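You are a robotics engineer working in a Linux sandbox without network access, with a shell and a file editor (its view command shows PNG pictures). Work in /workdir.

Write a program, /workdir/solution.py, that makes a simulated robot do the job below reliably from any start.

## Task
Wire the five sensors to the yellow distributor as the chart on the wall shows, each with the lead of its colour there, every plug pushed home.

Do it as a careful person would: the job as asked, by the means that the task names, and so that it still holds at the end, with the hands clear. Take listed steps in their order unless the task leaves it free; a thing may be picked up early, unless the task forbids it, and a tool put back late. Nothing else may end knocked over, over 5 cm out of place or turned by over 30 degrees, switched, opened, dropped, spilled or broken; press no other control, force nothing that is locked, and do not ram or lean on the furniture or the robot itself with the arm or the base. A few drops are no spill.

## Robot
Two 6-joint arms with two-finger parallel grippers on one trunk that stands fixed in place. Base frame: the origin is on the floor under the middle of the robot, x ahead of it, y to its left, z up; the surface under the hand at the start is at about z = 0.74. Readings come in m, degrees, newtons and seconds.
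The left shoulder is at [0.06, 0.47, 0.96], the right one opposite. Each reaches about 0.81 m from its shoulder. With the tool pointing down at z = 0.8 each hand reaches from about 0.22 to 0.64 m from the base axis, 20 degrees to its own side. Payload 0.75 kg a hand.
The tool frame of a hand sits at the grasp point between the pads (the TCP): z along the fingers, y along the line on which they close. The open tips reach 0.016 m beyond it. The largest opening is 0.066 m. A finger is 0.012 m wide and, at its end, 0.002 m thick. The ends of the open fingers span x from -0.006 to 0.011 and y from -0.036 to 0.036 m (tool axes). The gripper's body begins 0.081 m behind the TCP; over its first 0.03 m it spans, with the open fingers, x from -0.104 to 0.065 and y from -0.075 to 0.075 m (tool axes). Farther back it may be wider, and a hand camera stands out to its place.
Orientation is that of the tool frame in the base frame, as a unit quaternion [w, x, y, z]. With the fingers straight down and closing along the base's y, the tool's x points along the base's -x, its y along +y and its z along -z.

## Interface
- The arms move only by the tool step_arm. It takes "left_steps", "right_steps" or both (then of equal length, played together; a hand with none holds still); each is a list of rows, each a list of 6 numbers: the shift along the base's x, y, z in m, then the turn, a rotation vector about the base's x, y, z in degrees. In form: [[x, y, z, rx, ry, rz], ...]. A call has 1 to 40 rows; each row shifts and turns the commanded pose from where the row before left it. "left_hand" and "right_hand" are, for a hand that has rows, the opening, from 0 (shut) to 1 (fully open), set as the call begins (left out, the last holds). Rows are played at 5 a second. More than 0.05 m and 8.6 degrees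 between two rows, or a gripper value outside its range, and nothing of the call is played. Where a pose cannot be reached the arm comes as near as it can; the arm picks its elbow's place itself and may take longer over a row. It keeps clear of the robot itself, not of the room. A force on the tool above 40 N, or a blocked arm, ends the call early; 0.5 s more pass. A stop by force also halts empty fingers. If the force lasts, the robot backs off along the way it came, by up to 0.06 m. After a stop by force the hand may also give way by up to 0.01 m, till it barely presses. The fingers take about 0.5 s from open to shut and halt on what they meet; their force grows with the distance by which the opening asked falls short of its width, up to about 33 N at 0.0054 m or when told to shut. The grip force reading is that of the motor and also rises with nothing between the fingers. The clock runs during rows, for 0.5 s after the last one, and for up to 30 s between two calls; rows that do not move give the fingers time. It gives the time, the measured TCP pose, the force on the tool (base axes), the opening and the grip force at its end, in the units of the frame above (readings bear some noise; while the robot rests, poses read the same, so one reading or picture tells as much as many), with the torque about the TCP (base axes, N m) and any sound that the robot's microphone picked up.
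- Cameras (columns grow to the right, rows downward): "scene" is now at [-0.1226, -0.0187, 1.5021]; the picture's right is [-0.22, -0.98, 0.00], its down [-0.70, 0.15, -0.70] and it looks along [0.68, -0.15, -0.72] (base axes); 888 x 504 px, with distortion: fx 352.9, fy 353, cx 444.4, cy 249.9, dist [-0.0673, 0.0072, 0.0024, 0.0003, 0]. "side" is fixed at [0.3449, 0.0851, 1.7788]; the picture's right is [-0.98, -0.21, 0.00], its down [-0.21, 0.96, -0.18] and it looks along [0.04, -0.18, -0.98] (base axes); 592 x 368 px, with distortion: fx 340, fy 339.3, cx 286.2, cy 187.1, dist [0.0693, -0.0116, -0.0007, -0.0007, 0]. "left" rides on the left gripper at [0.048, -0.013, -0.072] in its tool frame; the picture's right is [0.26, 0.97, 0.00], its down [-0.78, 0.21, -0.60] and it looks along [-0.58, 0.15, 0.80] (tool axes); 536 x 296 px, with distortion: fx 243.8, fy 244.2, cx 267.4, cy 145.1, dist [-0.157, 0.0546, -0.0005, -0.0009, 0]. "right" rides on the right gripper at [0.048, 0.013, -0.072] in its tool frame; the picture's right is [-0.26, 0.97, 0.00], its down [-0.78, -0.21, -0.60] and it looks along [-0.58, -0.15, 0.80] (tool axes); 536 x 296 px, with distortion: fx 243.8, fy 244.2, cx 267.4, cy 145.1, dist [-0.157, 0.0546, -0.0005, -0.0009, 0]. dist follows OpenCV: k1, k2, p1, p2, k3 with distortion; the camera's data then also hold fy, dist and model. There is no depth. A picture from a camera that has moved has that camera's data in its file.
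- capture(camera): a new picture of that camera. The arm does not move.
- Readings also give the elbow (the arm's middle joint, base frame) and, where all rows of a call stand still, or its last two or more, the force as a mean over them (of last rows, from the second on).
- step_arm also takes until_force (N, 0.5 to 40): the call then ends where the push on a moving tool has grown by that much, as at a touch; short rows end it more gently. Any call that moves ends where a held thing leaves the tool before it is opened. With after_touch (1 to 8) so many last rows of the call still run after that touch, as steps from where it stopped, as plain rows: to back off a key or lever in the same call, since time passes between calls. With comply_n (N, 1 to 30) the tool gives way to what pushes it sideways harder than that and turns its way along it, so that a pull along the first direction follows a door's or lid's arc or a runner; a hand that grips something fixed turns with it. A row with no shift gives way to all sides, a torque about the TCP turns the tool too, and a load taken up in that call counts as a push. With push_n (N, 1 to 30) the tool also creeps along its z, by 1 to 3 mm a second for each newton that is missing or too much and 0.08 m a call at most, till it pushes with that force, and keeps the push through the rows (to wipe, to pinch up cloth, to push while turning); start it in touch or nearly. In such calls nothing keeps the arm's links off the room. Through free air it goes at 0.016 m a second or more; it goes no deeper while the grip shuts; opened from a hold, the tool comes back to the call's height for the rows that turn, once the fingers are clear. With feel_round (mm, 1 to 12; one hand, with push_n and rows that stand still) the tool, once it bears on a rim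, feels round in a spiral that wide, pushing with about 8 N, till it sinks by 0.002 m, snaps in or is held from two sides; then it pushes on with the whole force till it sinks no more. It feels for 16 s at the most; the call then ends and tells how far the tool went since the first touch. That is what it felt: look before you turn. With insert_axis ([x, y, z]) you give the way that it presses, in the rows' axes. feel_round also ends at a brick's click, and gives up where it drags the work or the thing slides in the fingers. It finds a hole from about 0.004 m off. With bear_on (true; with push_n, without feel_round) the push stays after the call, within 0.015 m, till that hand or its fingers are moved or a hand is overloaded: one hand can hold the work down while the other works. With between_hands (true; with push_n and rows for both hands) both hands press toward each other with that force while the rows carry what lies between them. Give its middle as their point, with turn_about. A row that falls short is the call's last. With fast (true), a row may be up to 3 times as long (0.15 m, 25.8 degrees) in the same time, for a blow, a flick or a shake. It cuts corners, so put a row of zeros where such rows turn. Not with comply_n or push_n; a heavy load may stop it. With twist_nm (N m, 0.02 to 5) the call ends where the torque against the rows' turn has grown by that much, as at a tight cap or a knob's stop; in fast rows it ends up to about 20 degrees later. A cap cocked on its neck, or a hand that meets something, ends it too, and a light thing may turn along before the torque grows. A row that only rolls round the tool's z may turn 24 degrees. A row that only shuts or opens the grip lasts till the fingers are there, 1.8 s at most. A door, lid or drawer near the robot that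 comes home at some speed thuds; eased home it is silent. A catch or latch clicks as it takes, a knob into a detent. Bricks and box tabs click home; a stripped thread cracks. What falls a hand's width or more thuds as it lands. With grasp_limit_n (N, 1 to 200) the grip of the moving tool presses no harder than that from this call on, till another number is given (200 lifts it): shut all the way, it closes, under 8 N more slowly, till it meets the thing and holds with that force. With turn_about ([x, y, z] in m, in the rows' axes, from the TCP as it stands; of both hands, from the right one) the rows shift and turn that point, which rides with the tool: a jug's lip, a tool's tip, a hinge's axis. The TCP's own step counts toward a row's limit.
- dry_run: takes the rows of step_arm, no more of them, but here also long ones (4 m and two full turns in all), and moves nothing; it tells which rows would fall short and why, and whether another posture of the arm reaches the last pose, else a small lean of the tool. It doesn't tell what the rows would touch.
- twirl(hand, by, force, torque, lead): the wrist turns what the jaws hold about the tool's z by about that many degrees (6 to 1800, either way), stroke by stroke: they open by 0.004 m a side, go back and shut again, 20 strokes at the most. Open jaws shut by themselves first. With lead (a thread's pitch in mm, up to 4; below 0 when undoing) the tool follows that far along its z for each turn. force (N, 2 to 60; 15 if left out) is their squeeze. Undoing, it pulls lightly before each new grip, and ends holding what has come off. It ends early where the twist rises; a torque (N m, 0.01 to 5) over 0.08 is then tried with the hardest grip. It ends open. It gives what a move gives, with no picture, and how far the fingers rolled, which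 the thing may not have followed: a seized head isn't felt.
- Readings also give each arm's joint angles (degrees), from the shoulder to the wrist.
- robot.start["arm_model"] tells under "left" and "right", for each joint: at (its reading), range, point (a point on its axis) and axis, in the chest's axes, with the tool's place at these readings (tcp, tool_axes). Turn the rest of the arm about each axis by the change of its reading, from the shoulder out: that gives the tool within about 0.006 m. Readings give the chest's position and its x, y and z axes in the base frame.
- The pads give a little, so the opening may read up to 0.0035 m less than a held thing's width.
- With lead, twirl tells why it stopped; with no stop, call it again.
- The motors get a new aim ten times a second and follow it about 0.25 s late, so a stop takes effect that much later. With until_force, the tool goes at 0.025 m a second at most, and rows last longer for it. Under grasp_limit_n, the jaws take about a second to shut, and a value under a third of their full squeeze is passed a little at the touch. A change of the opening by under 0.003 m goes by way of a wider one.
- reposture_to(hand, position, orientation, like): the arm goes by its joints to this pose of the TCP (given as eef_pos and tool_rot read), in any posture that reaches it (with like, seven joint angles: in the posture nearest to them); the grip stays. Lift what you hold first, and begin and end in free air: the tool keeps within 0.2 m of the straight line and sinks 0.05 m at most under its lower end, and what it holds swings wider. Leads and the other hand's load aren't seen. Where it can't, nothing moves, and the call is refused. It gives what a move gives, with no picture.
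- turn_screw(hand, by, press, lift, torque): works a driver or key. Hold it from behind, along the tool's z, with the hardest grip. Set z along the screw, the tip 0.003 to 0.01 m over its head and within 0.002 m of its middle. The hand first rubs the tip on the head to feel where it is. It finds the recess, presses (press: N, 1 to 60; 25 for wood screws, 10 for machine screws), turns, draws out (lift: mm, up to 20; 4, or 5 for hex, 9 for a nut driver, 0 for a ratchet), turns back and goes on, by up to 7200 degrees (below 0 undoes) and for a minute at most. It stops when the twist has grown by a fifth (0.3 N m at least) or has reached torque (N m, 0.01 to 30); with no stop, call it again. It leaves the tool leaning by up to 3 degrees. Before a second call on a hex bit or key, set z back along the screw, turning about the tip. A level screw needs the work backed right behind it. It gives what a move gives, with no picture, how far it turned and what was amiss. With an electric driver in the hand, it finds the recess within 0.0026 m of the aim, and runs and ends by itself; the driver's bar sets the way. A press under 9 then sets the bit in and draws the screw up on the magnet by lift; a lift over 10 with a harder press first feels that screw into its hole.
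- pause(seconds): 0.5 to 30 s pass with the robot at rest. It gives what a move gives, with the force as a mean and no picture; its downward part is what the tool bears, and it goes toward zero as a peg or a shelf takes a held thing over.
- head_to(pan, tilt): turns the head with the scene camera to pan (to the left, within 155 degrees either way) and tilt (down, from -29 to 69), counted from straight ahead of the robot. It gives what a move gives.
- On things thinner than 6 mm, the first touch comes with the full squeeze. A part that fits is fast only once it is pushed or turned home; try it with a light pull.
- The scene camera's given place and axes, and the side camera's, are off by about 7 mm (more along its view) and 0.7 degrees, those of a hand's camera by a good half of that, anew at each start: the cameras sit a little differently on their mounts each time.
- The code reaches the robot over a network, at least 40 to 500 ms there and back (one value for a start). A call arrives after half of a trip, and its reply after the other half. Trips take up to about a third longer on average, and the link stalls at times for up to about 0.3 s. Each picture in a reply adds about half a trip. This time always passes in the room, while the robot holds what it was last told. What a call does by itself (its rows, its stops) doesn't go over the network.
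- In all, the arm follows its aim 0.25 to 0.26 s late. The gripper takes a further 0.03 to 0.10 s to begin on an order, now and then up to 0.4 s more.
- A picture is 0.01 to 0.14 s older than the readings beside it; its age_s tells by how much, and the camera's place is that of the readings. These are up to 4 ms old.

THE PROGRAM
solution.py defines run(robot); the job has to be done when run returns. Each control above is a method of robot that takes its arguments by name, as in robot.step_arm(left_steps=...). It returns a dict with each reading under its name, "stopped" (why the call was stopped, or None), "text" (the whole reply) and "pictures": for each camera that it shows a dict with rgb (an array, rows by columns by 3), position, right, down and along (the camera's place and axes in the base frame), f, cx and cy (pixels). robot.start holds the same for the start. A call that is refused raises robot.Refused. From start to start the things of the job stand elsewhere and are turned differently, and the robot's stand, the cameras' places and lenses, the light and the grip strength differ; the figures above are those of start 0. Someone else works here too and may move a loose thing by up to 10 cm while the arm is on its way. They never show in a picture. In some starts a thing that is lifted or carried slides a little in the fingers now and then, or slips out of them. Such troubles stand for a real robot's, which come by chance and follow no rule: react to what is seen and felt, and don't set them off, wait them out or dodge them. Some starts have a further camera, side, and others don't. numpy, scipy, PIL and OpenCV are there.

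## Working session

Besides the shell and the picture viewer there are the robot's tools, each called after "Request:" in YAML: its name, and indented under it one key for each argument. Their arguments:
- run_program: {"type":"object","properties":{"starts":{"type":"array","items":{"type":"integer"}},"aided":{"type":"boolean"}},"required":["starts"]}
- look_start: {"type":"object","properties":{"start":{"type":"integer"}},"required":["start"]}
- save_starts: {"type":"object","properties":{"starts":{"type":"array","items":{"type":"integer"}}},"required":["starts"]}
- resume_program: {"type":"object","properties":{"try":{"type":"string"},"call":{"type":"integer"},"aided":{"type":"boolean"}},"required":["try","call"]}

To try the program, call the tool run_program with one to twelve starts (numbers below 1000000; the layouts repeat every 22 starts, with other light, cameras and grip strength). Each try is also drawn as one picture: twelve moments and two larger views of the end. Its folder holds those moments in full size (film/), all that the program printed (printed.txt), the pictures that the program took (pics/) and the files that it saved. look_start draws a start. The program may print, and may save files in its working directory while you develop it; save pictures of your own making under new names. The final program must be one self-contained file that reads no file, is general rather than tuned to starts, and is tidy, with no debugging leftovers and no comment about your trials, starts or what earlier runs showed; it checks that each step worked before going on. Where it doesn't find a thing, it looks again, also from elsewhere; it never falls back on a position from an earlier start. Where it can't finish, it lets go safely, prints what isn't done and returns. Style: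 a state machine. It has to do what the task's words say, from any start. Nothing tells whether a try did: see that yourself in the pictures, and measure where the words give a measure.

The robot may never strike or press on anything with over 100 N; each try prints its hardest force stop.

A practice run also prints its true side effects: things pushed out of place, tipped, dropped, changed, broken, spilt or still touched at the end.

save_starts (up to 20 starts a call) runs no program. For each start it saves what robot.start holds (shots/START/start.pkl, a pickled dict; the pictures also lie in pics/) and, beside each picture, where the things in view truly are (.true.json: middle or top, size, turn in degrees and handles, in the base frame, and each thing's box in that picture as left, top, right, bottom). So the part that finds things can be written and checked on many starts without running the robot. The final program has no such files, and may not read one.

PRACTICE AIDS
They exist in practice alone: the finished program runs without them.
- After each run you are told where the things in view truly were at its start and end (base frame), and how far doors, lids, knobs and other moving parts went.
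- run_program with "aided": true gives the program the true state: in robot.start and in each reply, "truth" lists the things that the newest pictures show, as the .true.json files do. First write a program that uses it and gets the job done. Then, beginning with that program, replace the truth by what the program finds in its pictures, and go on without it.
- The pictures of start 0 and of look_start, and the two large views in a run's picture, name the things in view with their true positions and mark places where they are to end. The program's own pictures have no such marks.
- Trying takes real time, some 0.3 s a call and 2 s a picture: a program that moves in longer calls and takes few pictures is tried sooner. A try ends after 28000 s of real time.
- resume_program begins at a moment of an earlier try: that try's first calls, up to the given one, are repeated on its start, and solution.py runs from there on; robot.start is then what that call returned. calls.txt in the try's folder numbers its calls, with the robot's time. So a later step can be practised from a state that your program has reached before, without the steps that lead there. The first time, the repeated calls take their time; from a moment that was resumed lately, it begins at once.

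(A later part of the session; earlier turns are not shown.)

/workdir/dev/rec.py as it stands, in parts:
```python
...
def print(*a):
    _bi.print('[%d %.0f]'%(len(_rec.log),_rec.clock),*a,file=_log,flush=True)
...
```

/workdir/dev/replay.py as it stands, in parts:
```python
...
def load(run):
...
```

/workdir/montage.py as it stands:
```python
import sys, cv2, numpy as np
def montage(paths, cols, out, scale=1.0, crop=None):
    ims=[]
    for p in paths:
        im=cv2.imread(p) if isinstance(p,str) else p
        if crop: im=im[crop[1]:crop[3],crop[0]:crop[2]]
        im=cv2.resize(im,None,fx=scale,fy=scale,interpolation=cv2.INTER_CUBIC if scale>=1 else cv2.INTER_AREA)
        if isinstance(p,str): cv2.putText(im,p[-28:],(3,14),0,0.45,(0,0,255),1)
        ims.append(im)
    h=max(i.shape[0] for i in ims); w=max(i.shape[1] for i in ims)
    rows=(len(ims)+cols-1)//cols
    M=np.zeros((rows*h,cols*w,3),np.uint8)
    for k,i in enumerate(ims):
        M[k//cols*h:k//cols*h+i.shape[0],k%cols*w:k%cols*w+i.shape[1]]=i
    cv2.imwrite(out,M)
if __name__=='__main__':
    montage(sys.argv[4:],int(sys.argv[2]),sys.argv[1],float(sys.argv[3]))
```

```bash
cd /workdir; ls -la --time-style=full-iso runs/008_start18/{log.txt,solution.py} | cut -c30-; cat > dev/lg.sh <<'E'
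#!/bin/bash
sed -E "s/'size': \[0.012, 0.012, 0.048\], //; s/'name': //; s/'foot_top_z'.*\]\}//; s/([0-9]\.[0-9]{2})[0-9]{2,}([ \]]|$)/\1\2/g; s/ +/ /g; s/stopped in row ([0-9]+) \([a-z]+ hand\): the force on the tool changed by as much.*/touch row \1/" runs/$1/log.txt | cut -c1-${2:-260}
E
chmod +x dev/lg.sh; dev/lg.sh 008_start0 | head -135
```

```text
1 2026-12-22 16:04:05.658650672 +0000 runs/008_start18/log.txt
7 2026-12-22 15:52:55.497028907 +0000 runs/008_start18/solution.py
[4 7] {'yellow': (6, 2), 'blue': (7, 0), 'orange': (8, 4), 'grey': (9, 1), 'black': (10, 5)} [-0.1537 -0.484 ] [0.2183 0.496 ]
[31 58] grey [ 0.3685 -0.0897 -0.0004 -0.0001] 7 8
[37 68] > touch row 5
[38 68] grip error [ 0.2149 0.1762 -1.9164] -1.1225875037820627 down [-1.0277 -0.7058 -2.5589] 1.03
[39 70] Plug(tip=array([ 0.0187, -0. , 0.0302]), direction=array([ 0.7431, -0. , 0.6691]), score=0.0)
[41 71] Plug(tip=array([ 0.0185, -0.001 , 0.0318]), direction=array([ 0.7424, -0.0105, 0.6699]), score=np.float64(1.1525698118484937))
[41 71] [-2.9 -2.9 -2.9 -2.9 -2.9 -2.9 -2.9 -2.9 -0.2 0. 0.2 0.4 0.5 0.6 0.8 0.9 1. 1. 1. 1. 1. 1. 1. 1. 1. 1. 1. 1. 1. 0.8 0.6 0.5 0.4 -0.1 -0.8 -1.4 -0.9 -0.3 0.3
 0.5 0.6 0.8 0.9 1. 1. 1. 1. 1. 1. 1. 1. 1. 1. ]
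[42 76] === offset 9 [0, 0] 0.0
[44 78] held [20.9312 0.4258 26.3277] [ 0.7748 -0. 0.6322] 1.4709759959807762 shift [-0.0845 0.0928 -0.0102] [ 9 10]
[48 84] settled [-0.0309 0.7407 4.7714] [-2.2, -3.7, 2.9] 0.01
[49 84] held [20.0166 0.3805 26.9416] [0.7617 0.0025 0.6479] 1.3309715839532705 shift [-0.0749 0.0838 0.3199] [ 9 10]
[50 85] step [0.1625 0.6304 1.9713] [-2.0, -2.5, 2.4] 0.01
[51 86] step [-0.2427 0.1202 -0.2286] [-5.9, -3.6, 7.3] 0.01
[52 87] step [-0.3492 -0.1916 -2.9301] [-7.7, -6.7, 7.9] 0.01
[53 88] step [-0.0522 -0.0031 -4.733 ] [-7.9, -6.7, 10.8] 0.01
[54 89] step [ 0.2498 -0.2175 -5.642 ] [-7.9, -7.7, 12.7] 0.01
[55 90] step [ 0.4408 -0.1328 -8.1461] [-6.8, -6.9, 10.7] 0.01
[56 91] > heard: snap
[56 91] step [ 0.4383 0.0582 -9.9482] [-8.3, -9.7, 15.1] 0.01
[57 92] step [ 0.6468 0.1488 -10.1566] [-11.9, -10.8, 19.1] 0.01
[58 93] step [ 1.2483 -0.0569 -10.2629] [-13.6, -12.4, 23.0] 0.01
[59 94] step [ 1.8507 0.5363 -10.3679] [-16.1, -16.4, 29.3] 0.01
[60 94] {'grey plug', 'centre': [0.37, -0.154, 0.787], 'yaw': -89.0, 'tilt': 3, 
[60 94] seated tip [-0.9571 0.5138 -9.4139] [ 0.8253 -0.0084 0.5646]
[61 95] pull [ 1.9523 0.4408 -10.4661] [-11.5, -12.6, 19.7] 0.01
[62 96] pull [ 2.0403 0.4576 -10.253 ] [-7.3, -6.6, 10.3] 0.01
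[63 97] pull [ 2.1271 0.3728 -10.041 ] [-1.9, -1.9, 3.2] 0.01
[64 98] pull [ 2.125 0.2953 -9.9259] [2.4, 0.6, -3.5] 0.01
[65 99] pull [ 1.8189 -0.0893 -9.9091] [6.1, 5.4, -12.2] 0.01
[66 100] pull [ 1.43 -0.2648 -7.8996] [8.1, 7.5, -14.9] 0.01
[67 101] > heard: pop
[67 101] pull [2.2619 0.3758 3.496 ] [2.9, 3.2, -6.5] 0.01
[67 101] === offset 9 [0, 0] 0.0
[70 104] held [21.7281 0.5738 24.2859] [0.8097 0.0069 0.5869] 1.5566316054417537 shift [-0.0804 0.1903 -0.012 ] [ 9 10]
[74 111] settled [-0.6333 -0.9349 3.006 ] [-1.3, -3.5, 3.3] 0.01
[75 111] held [21.507 0.5918 24.1317] [0.8083 0.0054 0.5888] 1.4656348595252404 shift [-0.0882 -0.0407 0.2577] [ 3 9 10]
[76 112] > touch row 5
[76 112] touch [-0.7412 -0.0656 -4.1901] [0.4, 0.0, -2.3] 0.01
[77 120] > the right tool went since the first touch: [0.0004, 0.0004, -0.0052] | heard: snap | stopped in row 5 (right hand): it sank and bears again, or is held from two sides; the commanded pose is now the measured one
[77 120] felt [ -0.3997 0.1993 -10.1038] [-2.3, -1.3, 2.3] 0.01
[78 120] {'grey plug', 'centre': [0.369, -0.154, 0.787], 'yaw': -90.0, 'tilt': 1, 
[78 120] seated tip [-2.9342 0.4279 -9.4633] [0.8526 0.0025 0.5225]
[79 121] pull [ -0.4997 0.1993 -10.0038] [2.6, 3.1, -6.4] 0.01
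[80 122] pull [-0.6056 0.1092 -9.7979] [7.1, 7.9, -15.7] 0.01
[81 123] pull [-0.7 0.233 -6.2912] [8.0, 10.1, -17.6] 0.01
[82 124] > heard: pop
[82 124] pull [0.4287 0.9684 4.8945] [3.0, 5.4, -6.3] 0.01
[82 124] === offset 9 [1.5, 0] 0.0
[85 127] held [22.0771 0.2371 22.7829] [0.8284 0.0012 0.5602] 1.677418250304002 shift [-0.1055 0.0589 0.3444] [ 9 10]
[89 134] settled [1.2204 0.4817 3.9966] [-1.5, -3.4, 3.9] 0.01
[90 134] held [20.9739 0.8465 23.5037] [0.7828 0.0004 0.6223] 1.432597735753426 shift [-0.2632 0.3003 0.2376] [ 3 9 10]
[91 135] > touch row 4
[91 135] touch [ 0.9289 -0.3459 -1.208 ] [-4.4, -1.8, 2.4] 0.01
[92 141] > the right tool went since the first touch: [-0.0019, -0.0002, -0.0088] | heard: snap | stopped in row 5 (right hand): it sank and bears again, or is held from two sides; the commanded pose is now the measured one
[92 141] felt [ -0.6522 -0.4449 -10.1336] [-2.5, -0.7, 2.1] 0.01
[93 141] {'grey plug', 'centre': [0.369, -0.154, 0.787], 'yaw': -89.0, 'tilt': 0, 
[93 141] seated tip [-1.1696 0.0232 -9.8241] [ 0.8678 -0.005 0.497 ]
[94 142] pull [ -0.6577 -0.4393 -10.0312] [2.8, 3.5, -6.9] 0.01
[95 143] pull [-0.7699 -0.4272 -9.8237] [7.8, 7.5, -15.0] 0.01
[96 144] pull [-0.6665 -0.3039 -6.6205] [6.7, 9.0, -16.3] 0.01
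[97 145] > heard: pop
[97 145] pull [-0.2388 0.0311 4.6624] [2.1, 4.9, -6.2] 0.01
[97 145] === offset 9 [0, 1.5] 0.0
[100 148] held [22.3223 0.4802 22.6807] [ 0.8452 -0.0023 0.5345] 1.7163388114709122 shift [-0.222 0.1113 0.0945] [ 9 10]
[104 155] settled [0.3008 3.3422 4.8876] [-1.6, -2.3, 2.4] 0.01
[105 155] held [21.3631 0.4649 23.0665] [ 0.8244 -0.0025 0.566 ] 1.43876139659148 shift [-0.3624 0.2264 0.4056] [ 3 9 10]
[106 157] > touch row 5
[106 157] touch [ 0.9096 1.7073 -1.4191] [-2.1, -0.2, 1.1] 0.01
[107 161] > the right tool went since the first touch: [-0.0007, -0.0015, -0.0085] | heard: snap | stopped in row 5 (right hand): it sank and bears again, or is held from two sides; the commanded pose is now the measured one
[107 161] felt [ 0.355 0.0586 -10.0248] [-3.9, -0.3, 2.2] 0.01
[108 161] {'grey plug', 'centre': [0.369, -0.154, 0.787], 'yaw': -90.0, 'tilt': 1, 
[108 161] seated tip [ 0.0919 -0.2787 -9.7622] [ 0.8687 -0.012 0.4951]
[109 162] pull [ 0.2503 0.0624 -9.9212] [1.4, 3.1, -6.2] 0.01
[110 163] pull [ 0.3372 -0.0238 -9.7153] [6.1, 8.3, -14.3] 0.01
[111 164] pull [ 0.2335 0.1909 -6.4149] [7.3, 9.3, -17.0] 0.01
[112 165] > heard: pop
[112 165] pull [1.4553 0.622 4.7671] [2.7, 4.1, -5.9] 0.01
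[112 165] [-2.9 -2.9 -2.9 -2.9 -2.9 -2.9 -2.9 -2.9 -2.9 -2.9 -2.9 -2.9 -2.9 -2.9 -0.2 0.1 0.3 0.4 0.6 0.7 0.8 0.9 1. 1. 1. 1. 1. 0.8 0.6 0.4 0.1 -0.1 -0.2 -0.8 -1.1 -0.3 -0.1 0.1 0.3
 0.5 0.7 0.9 1. 1. 1. 1. 0.9 0.5 -0. -0.5 -1.2 -2.2 -3.1]
[113 167] === offset 4 [0, 0] -5.0
[115 169] held [22.6688 0.0832 22.5182] [ 0.8518 -0.0098 0.5237] 1.2406188786029817 shift [0.0225 0.4142 0.0539] [4 5]
[119 176] settled [-0.8702 -0.8665 2.8945] [-4.4, -4.3, 3.2] 0.01
[120 176] held [22.0124 0.1458 21.8784] [ 0.856 -0.0017 0.517 ] 1.6035130170675427 shift [-0.1017 0.2004 0.4144] [3 4 5]
[121 177] > touch row 5
[121 177] touch [ 0.5175 -0.6787 -2.9128] [-1.5, -2.4, 0.4] 0.01
[122 181] > the right tool went since the first touch: [-0.0006, 0.0002, -0.0068] | heard: snap | stopped in row 5 (right hand): it sank and bears again, or is held from two sides; the commanded pose is now the measured one
[122 181] felt [ 0.1593 -0.333 -10.2531] [-1.8, -0.5, 1.6] 0.01
[123 181] {'grey plug', 'centre': [0.485, -0.138, 0.785], 'yaw': -95.0, 'tilt': 1, 
[123 181] seated tip [-2.0517 0.6148 -9.3278] [ 0.8817 -0.0107 0.4718]
[124 182] pull [ 0.0593 -0.333 -10.1531] [3.1, 3.7, -4.3] 0.01
[125 183] pull [ -0.044 -0.2281 -10.0467] [4.9, 4.3, -9.2] 0.01
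[126 184] pull [-0.247 -0.4126 -9.7327] [10.6, 8.9, -15.8] 0.01
[127 185] pull [-0.3484 -0.3045 -7.2283] [11.0, 12.5, -16.3] 0.01
[128 186] > heard: pop
[128 186] pull [ 0.7834 -0.2781 6.5698] [3.8, 4.5, -5.8] 0.01
[128 186] === offset 4 [-3, 0] -5.0
[131 190] held [22.268 0.4923 22.3525] [ 0.8537 -0.0002 0.5207] 1.6064096762583806 shift [-0.1341 0.3496 0.1584] [4 5]
[135 196] settled [-2.4979 -0.1124 3.8479] [-5.1, -5.4, 3.0] 0.01
[136 196] held [23.0617 0.6718 21.1251] [ 0.852 -0.0021 0.5236] 1.6629689134084262 shift [-0.2391 0.2718 0.238 ] [3 4 5]
[137 198] > touch row 6
[137 198] touch [-0.4052 0.1656 -3.8727] [0.1, -0.5, -0.9] 0.01
[138 205] > the right tool went since the first touch: [0.0004, 0.0001, -0.0057] | heard: snap | stopped in row 5 (right hand): it sank and bears again, or is held from two sides; the commanded pose is now the measured one
[138 205] felt [-0.2851 0.1346 -9.9948] [-0.4, -1.2, 1.3] 0.01
[139 205] {'grey plug', 'centre': [0.485, -0.138, 0.785], 'yaw': -95.0, 'tilt': 0, 
[139 205] seated tip [-2.5597 0.6274 -9.3352] [ 0.8812 -0.007 0.4726]
[140 206] pull [-0.2851 0.2346 -9.8948] [1.9, 3.3, -5.5] 0.01
[141 207] pull [-0.3822 0.2382 -9.7922] [5.9, 5.3, -9.4] 0.01
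[142 208] pull [-0.3894 0.1487 -9.6825] [9.9, 10.8, -14.4] 0.01
[143 209] pull [-0.4814 -0.2302 -6.4695] [11.7, 11.1, -17.0] 0.01
[144 210] > heard: pop
[144 210] pull [0.7487 0.5873 7.8238] [4.4, 6.1, -6.9] 0.01
[144 210] === offset 4 [0, -3] -5.0
[147 213] held [22.306 0.3678 21.5024] [ 0.8527 -0.0002 0.5224] 1.6418498442723204 shift [-0.0963 0.2842 0.2104] [4 5]
[151 220] settled [ 0.9189 -1.5809 5.3905] [-1.9, -2.5, 3.1] 0.01
[152 220] held [22.198 0.6925 21.6684] [0.8398 0.0012 0.5429] 1.630874360524691 shift [0.1597 0.3611 0.1869] [3 4 5]
[153 222] > touch row 6
[153 222] touch [ 0.3121 -0.514 -1.6285] [0.1, 0.4, -0.8] 0.01
[154 226] > the right tool went since the first touch: [-0.0004, 0.0002, -0.0067] | heard: snap | stopped in row 5 (right hand): it sank and bears again, or is held from two sides; the commanded pose is now the measured one
[154 226] felt [-0.2774 -0.2884 -9.6825] [-2.5, -2.8, 1.8] 0.01
[155 226] {'grey plug', 'centre': [0.486, -0.138, 0.785], 'yaw': -95.0, 'tilt': 2, 
[155 226] seated tip [-2.758 0.661 -9.1693] [ 0.8893 -0.0134 0.4571]
[156 227] pull [-0.3795 -0.2859 -9.5806] [3.4, 3.2, -5.7] 0.01
[157 228] pull [-0.4856 -0.3739 -9.3694] [7.9, 6.3, -11.6] 0.01
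[158 229] pull [-0.5883 -0.463 -9.2584] [11.6, 10.1, -16.2] 0.01
[159 230] pull [-0.7797 -0.4457 -5.9488] [10.1, 9.9, -16.0] 0.01
[160 231] > heard: pop
[160 231] pull [ 0.5455 -0.6285 7.6399] [3.9, 5.0, -5.1] 0.01
```

```bash
cd /workdir; dev/lg.sh 008_start18 200 | grep -v " pull " | head -70; python montage.py tmp/a.png 3 1 $(ls runs/008_start18/pics/*_right.png | sed -n '10,13p;15p;26p') ; python - <<'E'
import pickle
log,_=pickle.load(open('/workdir/runs/008_start0/log.pkl','rb'))
print({k:v for k,v in log[76][2].items() if k not in('text','truth') and not k.startswith(('left','right_','chest'))})
E
```

```text
[4 7] {'yellow': (6, 2), 'blue': (7, 0), 'orange': (8, 4), 'grey': (9, 1), 'black': (10, 5)} [-0.149 -0.484] [0.215 0.496]
[31 62] grey [ 0.3751 0.0062 0.0002 -0.0063] 7 8
[36 71] > touch row 5
[37 71] grip error [ 0.7806 -0.4313 -1.5102] -0.43036655063652496 down [-0.7301 -0.1678 -1.8039] 1.18
[38 74] Plug(tip=array([ 0.0192, -0. , 0.0306]), direction=array([ 0.7431, -0. , 0.6691]), score=0.0)
[40 75] Plug(tip=array([ 0.0189, -0.0003, 0.0313]), direction=array([0.7188, 0.0025, 0.6952]), score=np.float64(1.1399454534053803))
[40 75] [-2.9 -2.9 -2.9 -2.9 -2.9 -2.9 -2.9 -2.9 -2.9 -2.9 -2.9 -2.9 -2.9 -2.9 -2.9 -2.9 -0.1 0.2 0.4 0.5 0.7 0.8 0.9 1. 1. 1. 1. 1. 1. 1. 0.8 0.6 0.4 0.2 -0. -0.2 -1. -1.1 -0.2
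 -0. 0.2 0.4 0.6 0.8 1. 1. 1. 1. 1. 1. 1. 0.9 0.8]
[41 80] === offset 9 [0, 0] 0.0
[44 84] held [22.1267 -0.9589 25.4621] [0.7852 0.0034 0.6193] 1.4918804443799532 shift [0.044 0.0052 0.0712] [ 9 10]
[48 92] settled [ 0.3067 -0.106 4.3233] [-3.1, -4.9, 3.8] 0.01
[49 92] held [21.8344 -0.7335 25.8203] [0.7688 0.0064 0.6395] 1.3842221736907958 shift [-0.2175 0.0435 0.2044] [ 3 9 10]
[50 94] step [0.1708 0.3997 2.0001] [-2.4, -3.3, 3.4] 0.01
[51 95] step [0.36 0.2075 0.0796] [-2.3, -3.0, 3.3] 0.01
[52 96] step [ 1.2225 0.6235 -0.1382] [-3.0, -4.5, 7.3] 0.01
[53 97] step [ 1.6023 1.036 -0.2457] [-5.4, -8.1, 11.0] 0.01
[54 98] step [ 2.3794 2.2455 -0.058 ] [-4.3, -9.0, 12.8] 0.01
[55 99] step [ 3.0498 2.7566 -0.6564] [-6.0, -7.1, 14.1] 0.01
[56 100] step [ 4.4238 3.569 -0.9697] [-7.5, -9.5, 19.0] 0.01
[57 102] step [ 5.8052 3.7739 -1.3699] [-5.5, -10.1, 18.4] 0.01
[58 103] step [ 8.7979 3.6767 -2.2855] [-3.7, -7.8, 19.3] 0.01
[59 104] step [10.7889 3.7803 -3.4992] [-3.5, -6.9, 21.1] 0.01
[60 104] {'grey plug', 'centre': [0.382, -0.05, 0.796], 'yaw': -88.0, 'tilt': 13, 
[60 104] seated tip [6.0865 4.4028 0.0256] [ 0.8763 -0.0026 0.4817]
[68 113] === offset 9 [0, 0] 0.0
[71 117] held [21.1165 -1.0386 22.4838] [ 0.8556 -0.0033 0.5176] 1.3360494581552653 shift [-0.1356 -0.0027 0.0527] [ 9 10]
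[75 125] settled [ 0.1246 -0.0946 3.2797] [-2.5, -5.5, 2.9] 0.01
[76 125] held [20.3417 -1.0125 23.4667] [ 0.7737 -0.0018 0.6335] 1.3504094687791972 shift [ 0.0908 -0.1344 -0.0997] [ 9 10]
[77 127] > touch row 6
[77 127] touch [ 2.6772 -0.2711 -4.128 ] [1.3, -0.5, -0.8] 0.01
[78 143] > the right tool went since the first touch: [-0.0007, -0.0003, -0.0058] | heard: snap | stopped in row 5 (right hand): it sank and bears again, or is held from two sides; the commanded pose 
[78 143] felt [ 1.6211 -0.4785 -10.091 ] [0.0, -2.2, 0.8] 0.01
[79 143] {'grey plug', 'centre': [0.371, -0.054, 0.788], 'yaw': -91.0, 'tilt': 7, 
[79 143] seated tip [ 0.1084 -0.0367 -8.4941] [ 0.9002 -0.0157 0.4353]
[84 149] > heard: pop
[84 149] === offset 9 [1.5, 0] 0.0
[87 153] held [21.1397 -0.771 22.3763] [0.8489 0.0025 0.5285] 1.5776667484870326 shift [-0.1646 -0.0289 -0.1516] [ 9 10]
[91 161] settled [ 2.0413 -0.5118 3.2541] [-2.9, -5.6, 3.1] 0.01
[92 161] held [19.7804 -0.9573 23.2946] [0.8277 0.001 0.5612] 1.4124953746795654 shift [-0.3356 0.0026 0.0593] [ 9 10]
[93 163] > touch row 5
[93 163] touch [ 1.8102 0.0992 -2.7222] [-1.1, -1.5, 0.1] 0.01
[94 180] > the right tool went since the first touch: [-0.0003, -0.0001, -0.0065] | heard: snap | stopped in row 5 (right hand): it sank and bears again, or is held from two sides; the commanded pose 
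[94 180] felt [ 1.386 0.0937 -10.2909] [-1.9, -1.9, 0.1] 0.01
[95 180] {'grey plug', 'centre': [0.371, -0.054, 0.788], 'yaw': -91.0, 'tilt': 7, 
[95 180] seated tip [-0.9394 0.2482 -8.4104] [ 0.8833 -0.0168 0.4684]
[100 187] > heard: pop
[100 187] === offset 9 [0, 1.5] 0.0
[103 190] held [19.9338 -1.0645 22.6691] [0.8523 0.0069 0.5231] 1.514047497052413 shift [-0.0647 -0.1574 0.228 ] [ 9 10]
[107 198] settled [-1.1498 1.4156 4.509 ] [-2.6, -5.6, 3.4] 0.01
[108 198] held [20.7591 -0.8841 22.9433] [ 0.8127 -0.0098 0.5826] 1.3845075671489424 shift [-0.3997 0.136 -0.0713] [ 9 10]
[109 200] > touch row 6
[109 200] touch [ 0.287 2.144 -0.4819] [0.2, 1.5, -0.1] 0.01
[110 206] > the right tool went since the first touch: [0.0004, -0.0022, -0.0087] | heard: snap | stopped in row 5 (right hand): it sank and bears again, or is held from two sides; the commanded pose 
[110 206] felt [ 1.3304 0.0049 -9.4458] [-1.7, -3.5, 1.5] 0.01
[111 206] {'grey plug', 'centre': [0.37, -0.054, 0.788], 'yaw': -90.0, 'tilt': 4, 
[111 206] seated tip [-0.765 -0.219 -8.9419] [ 0.8923 -0.0109 0.4512]
[115 211] > heard: pop
[116 212] [-2.9 -2.9 -2.9 -2.9 -2.9 -2.9 -2.9 -2.9 -2.9 -2.9 -2.9 -2.9 -2.9 -2.9 -2.9 -2.9 -2.9 -2.9 -2.9 -0.6 -0.1 0.1 0.3 0.4 0.6 0.7 0.8 0.9 0.9 0.6 0.4 0.2 -0.1 -0.3 -0.6 -1.4 -0.5 -0.3 -0.
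 0.2 0.4 0.7 0.9 0.9 0.8 0.7 0.6 0.2 -0.4 -0.8 -1.6 -2.6 -2.9]
[117 215] === offset 4 [0, 0] 10.0
[119 217] held [16.4184 -1.2278 26.5951] [ 0.741 -0.0089 0.6715] 1.1520154210237357 shift [-0.0494 0.5385 -0.0971] [3 4 5]
[123 224] settled [-0.5273 1.149 3.3784] [-3.6, -1.9, 2.4] 0.01
[124 224] held [16.8654 -1.2849 26.2206] [ 0.7628 -0.0069 0.6465] 1.0668309651888335 shift [-0.1465 0.2446 0.1862] [1 2 3 4 5]
[125 227] > touch row 6
[125 227] touch [ 1.3648 2.396 -0.1823] [1.7, -0.3, -0.4] 0.01
[126 245] > the right tool went since the first touch: [0.0022, -0.0016, -0.0126]
[126 245] felt [ 4.4072 1.5414 -13.2418] [2.5, -2.6, 14.8] 0.01
[127 245] {'grey plug', 'centre': [0.491, -0.036, 0.784], 'yaw': -81.0, 'tilt': 59, 
[127 245] seated tip [ 6.146 2.8323 -13.0431] [ 0.6854 -0.0115 0.728 ]
[139 259] === offset 4 [-3, 0] 10.0
{'stopped': 'stopped in row 5 (right hand): it sank and bears again, or is held from two sides; the commanded pose is now the measured one', 'clock': 119.8, "right joints allow a turn about the tool's z of": [20.0, -320.0], 'the right tool went since the first touch': [0.0004, 0.0004, -0.0052], 'head pan, tilt': [-6.1, 46.0], 'heard': 'snap', 'stopped in row 5 (right hand)': 'it sank and bears again, or is held from two sides; the commanded pose is now the measured one'}
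```

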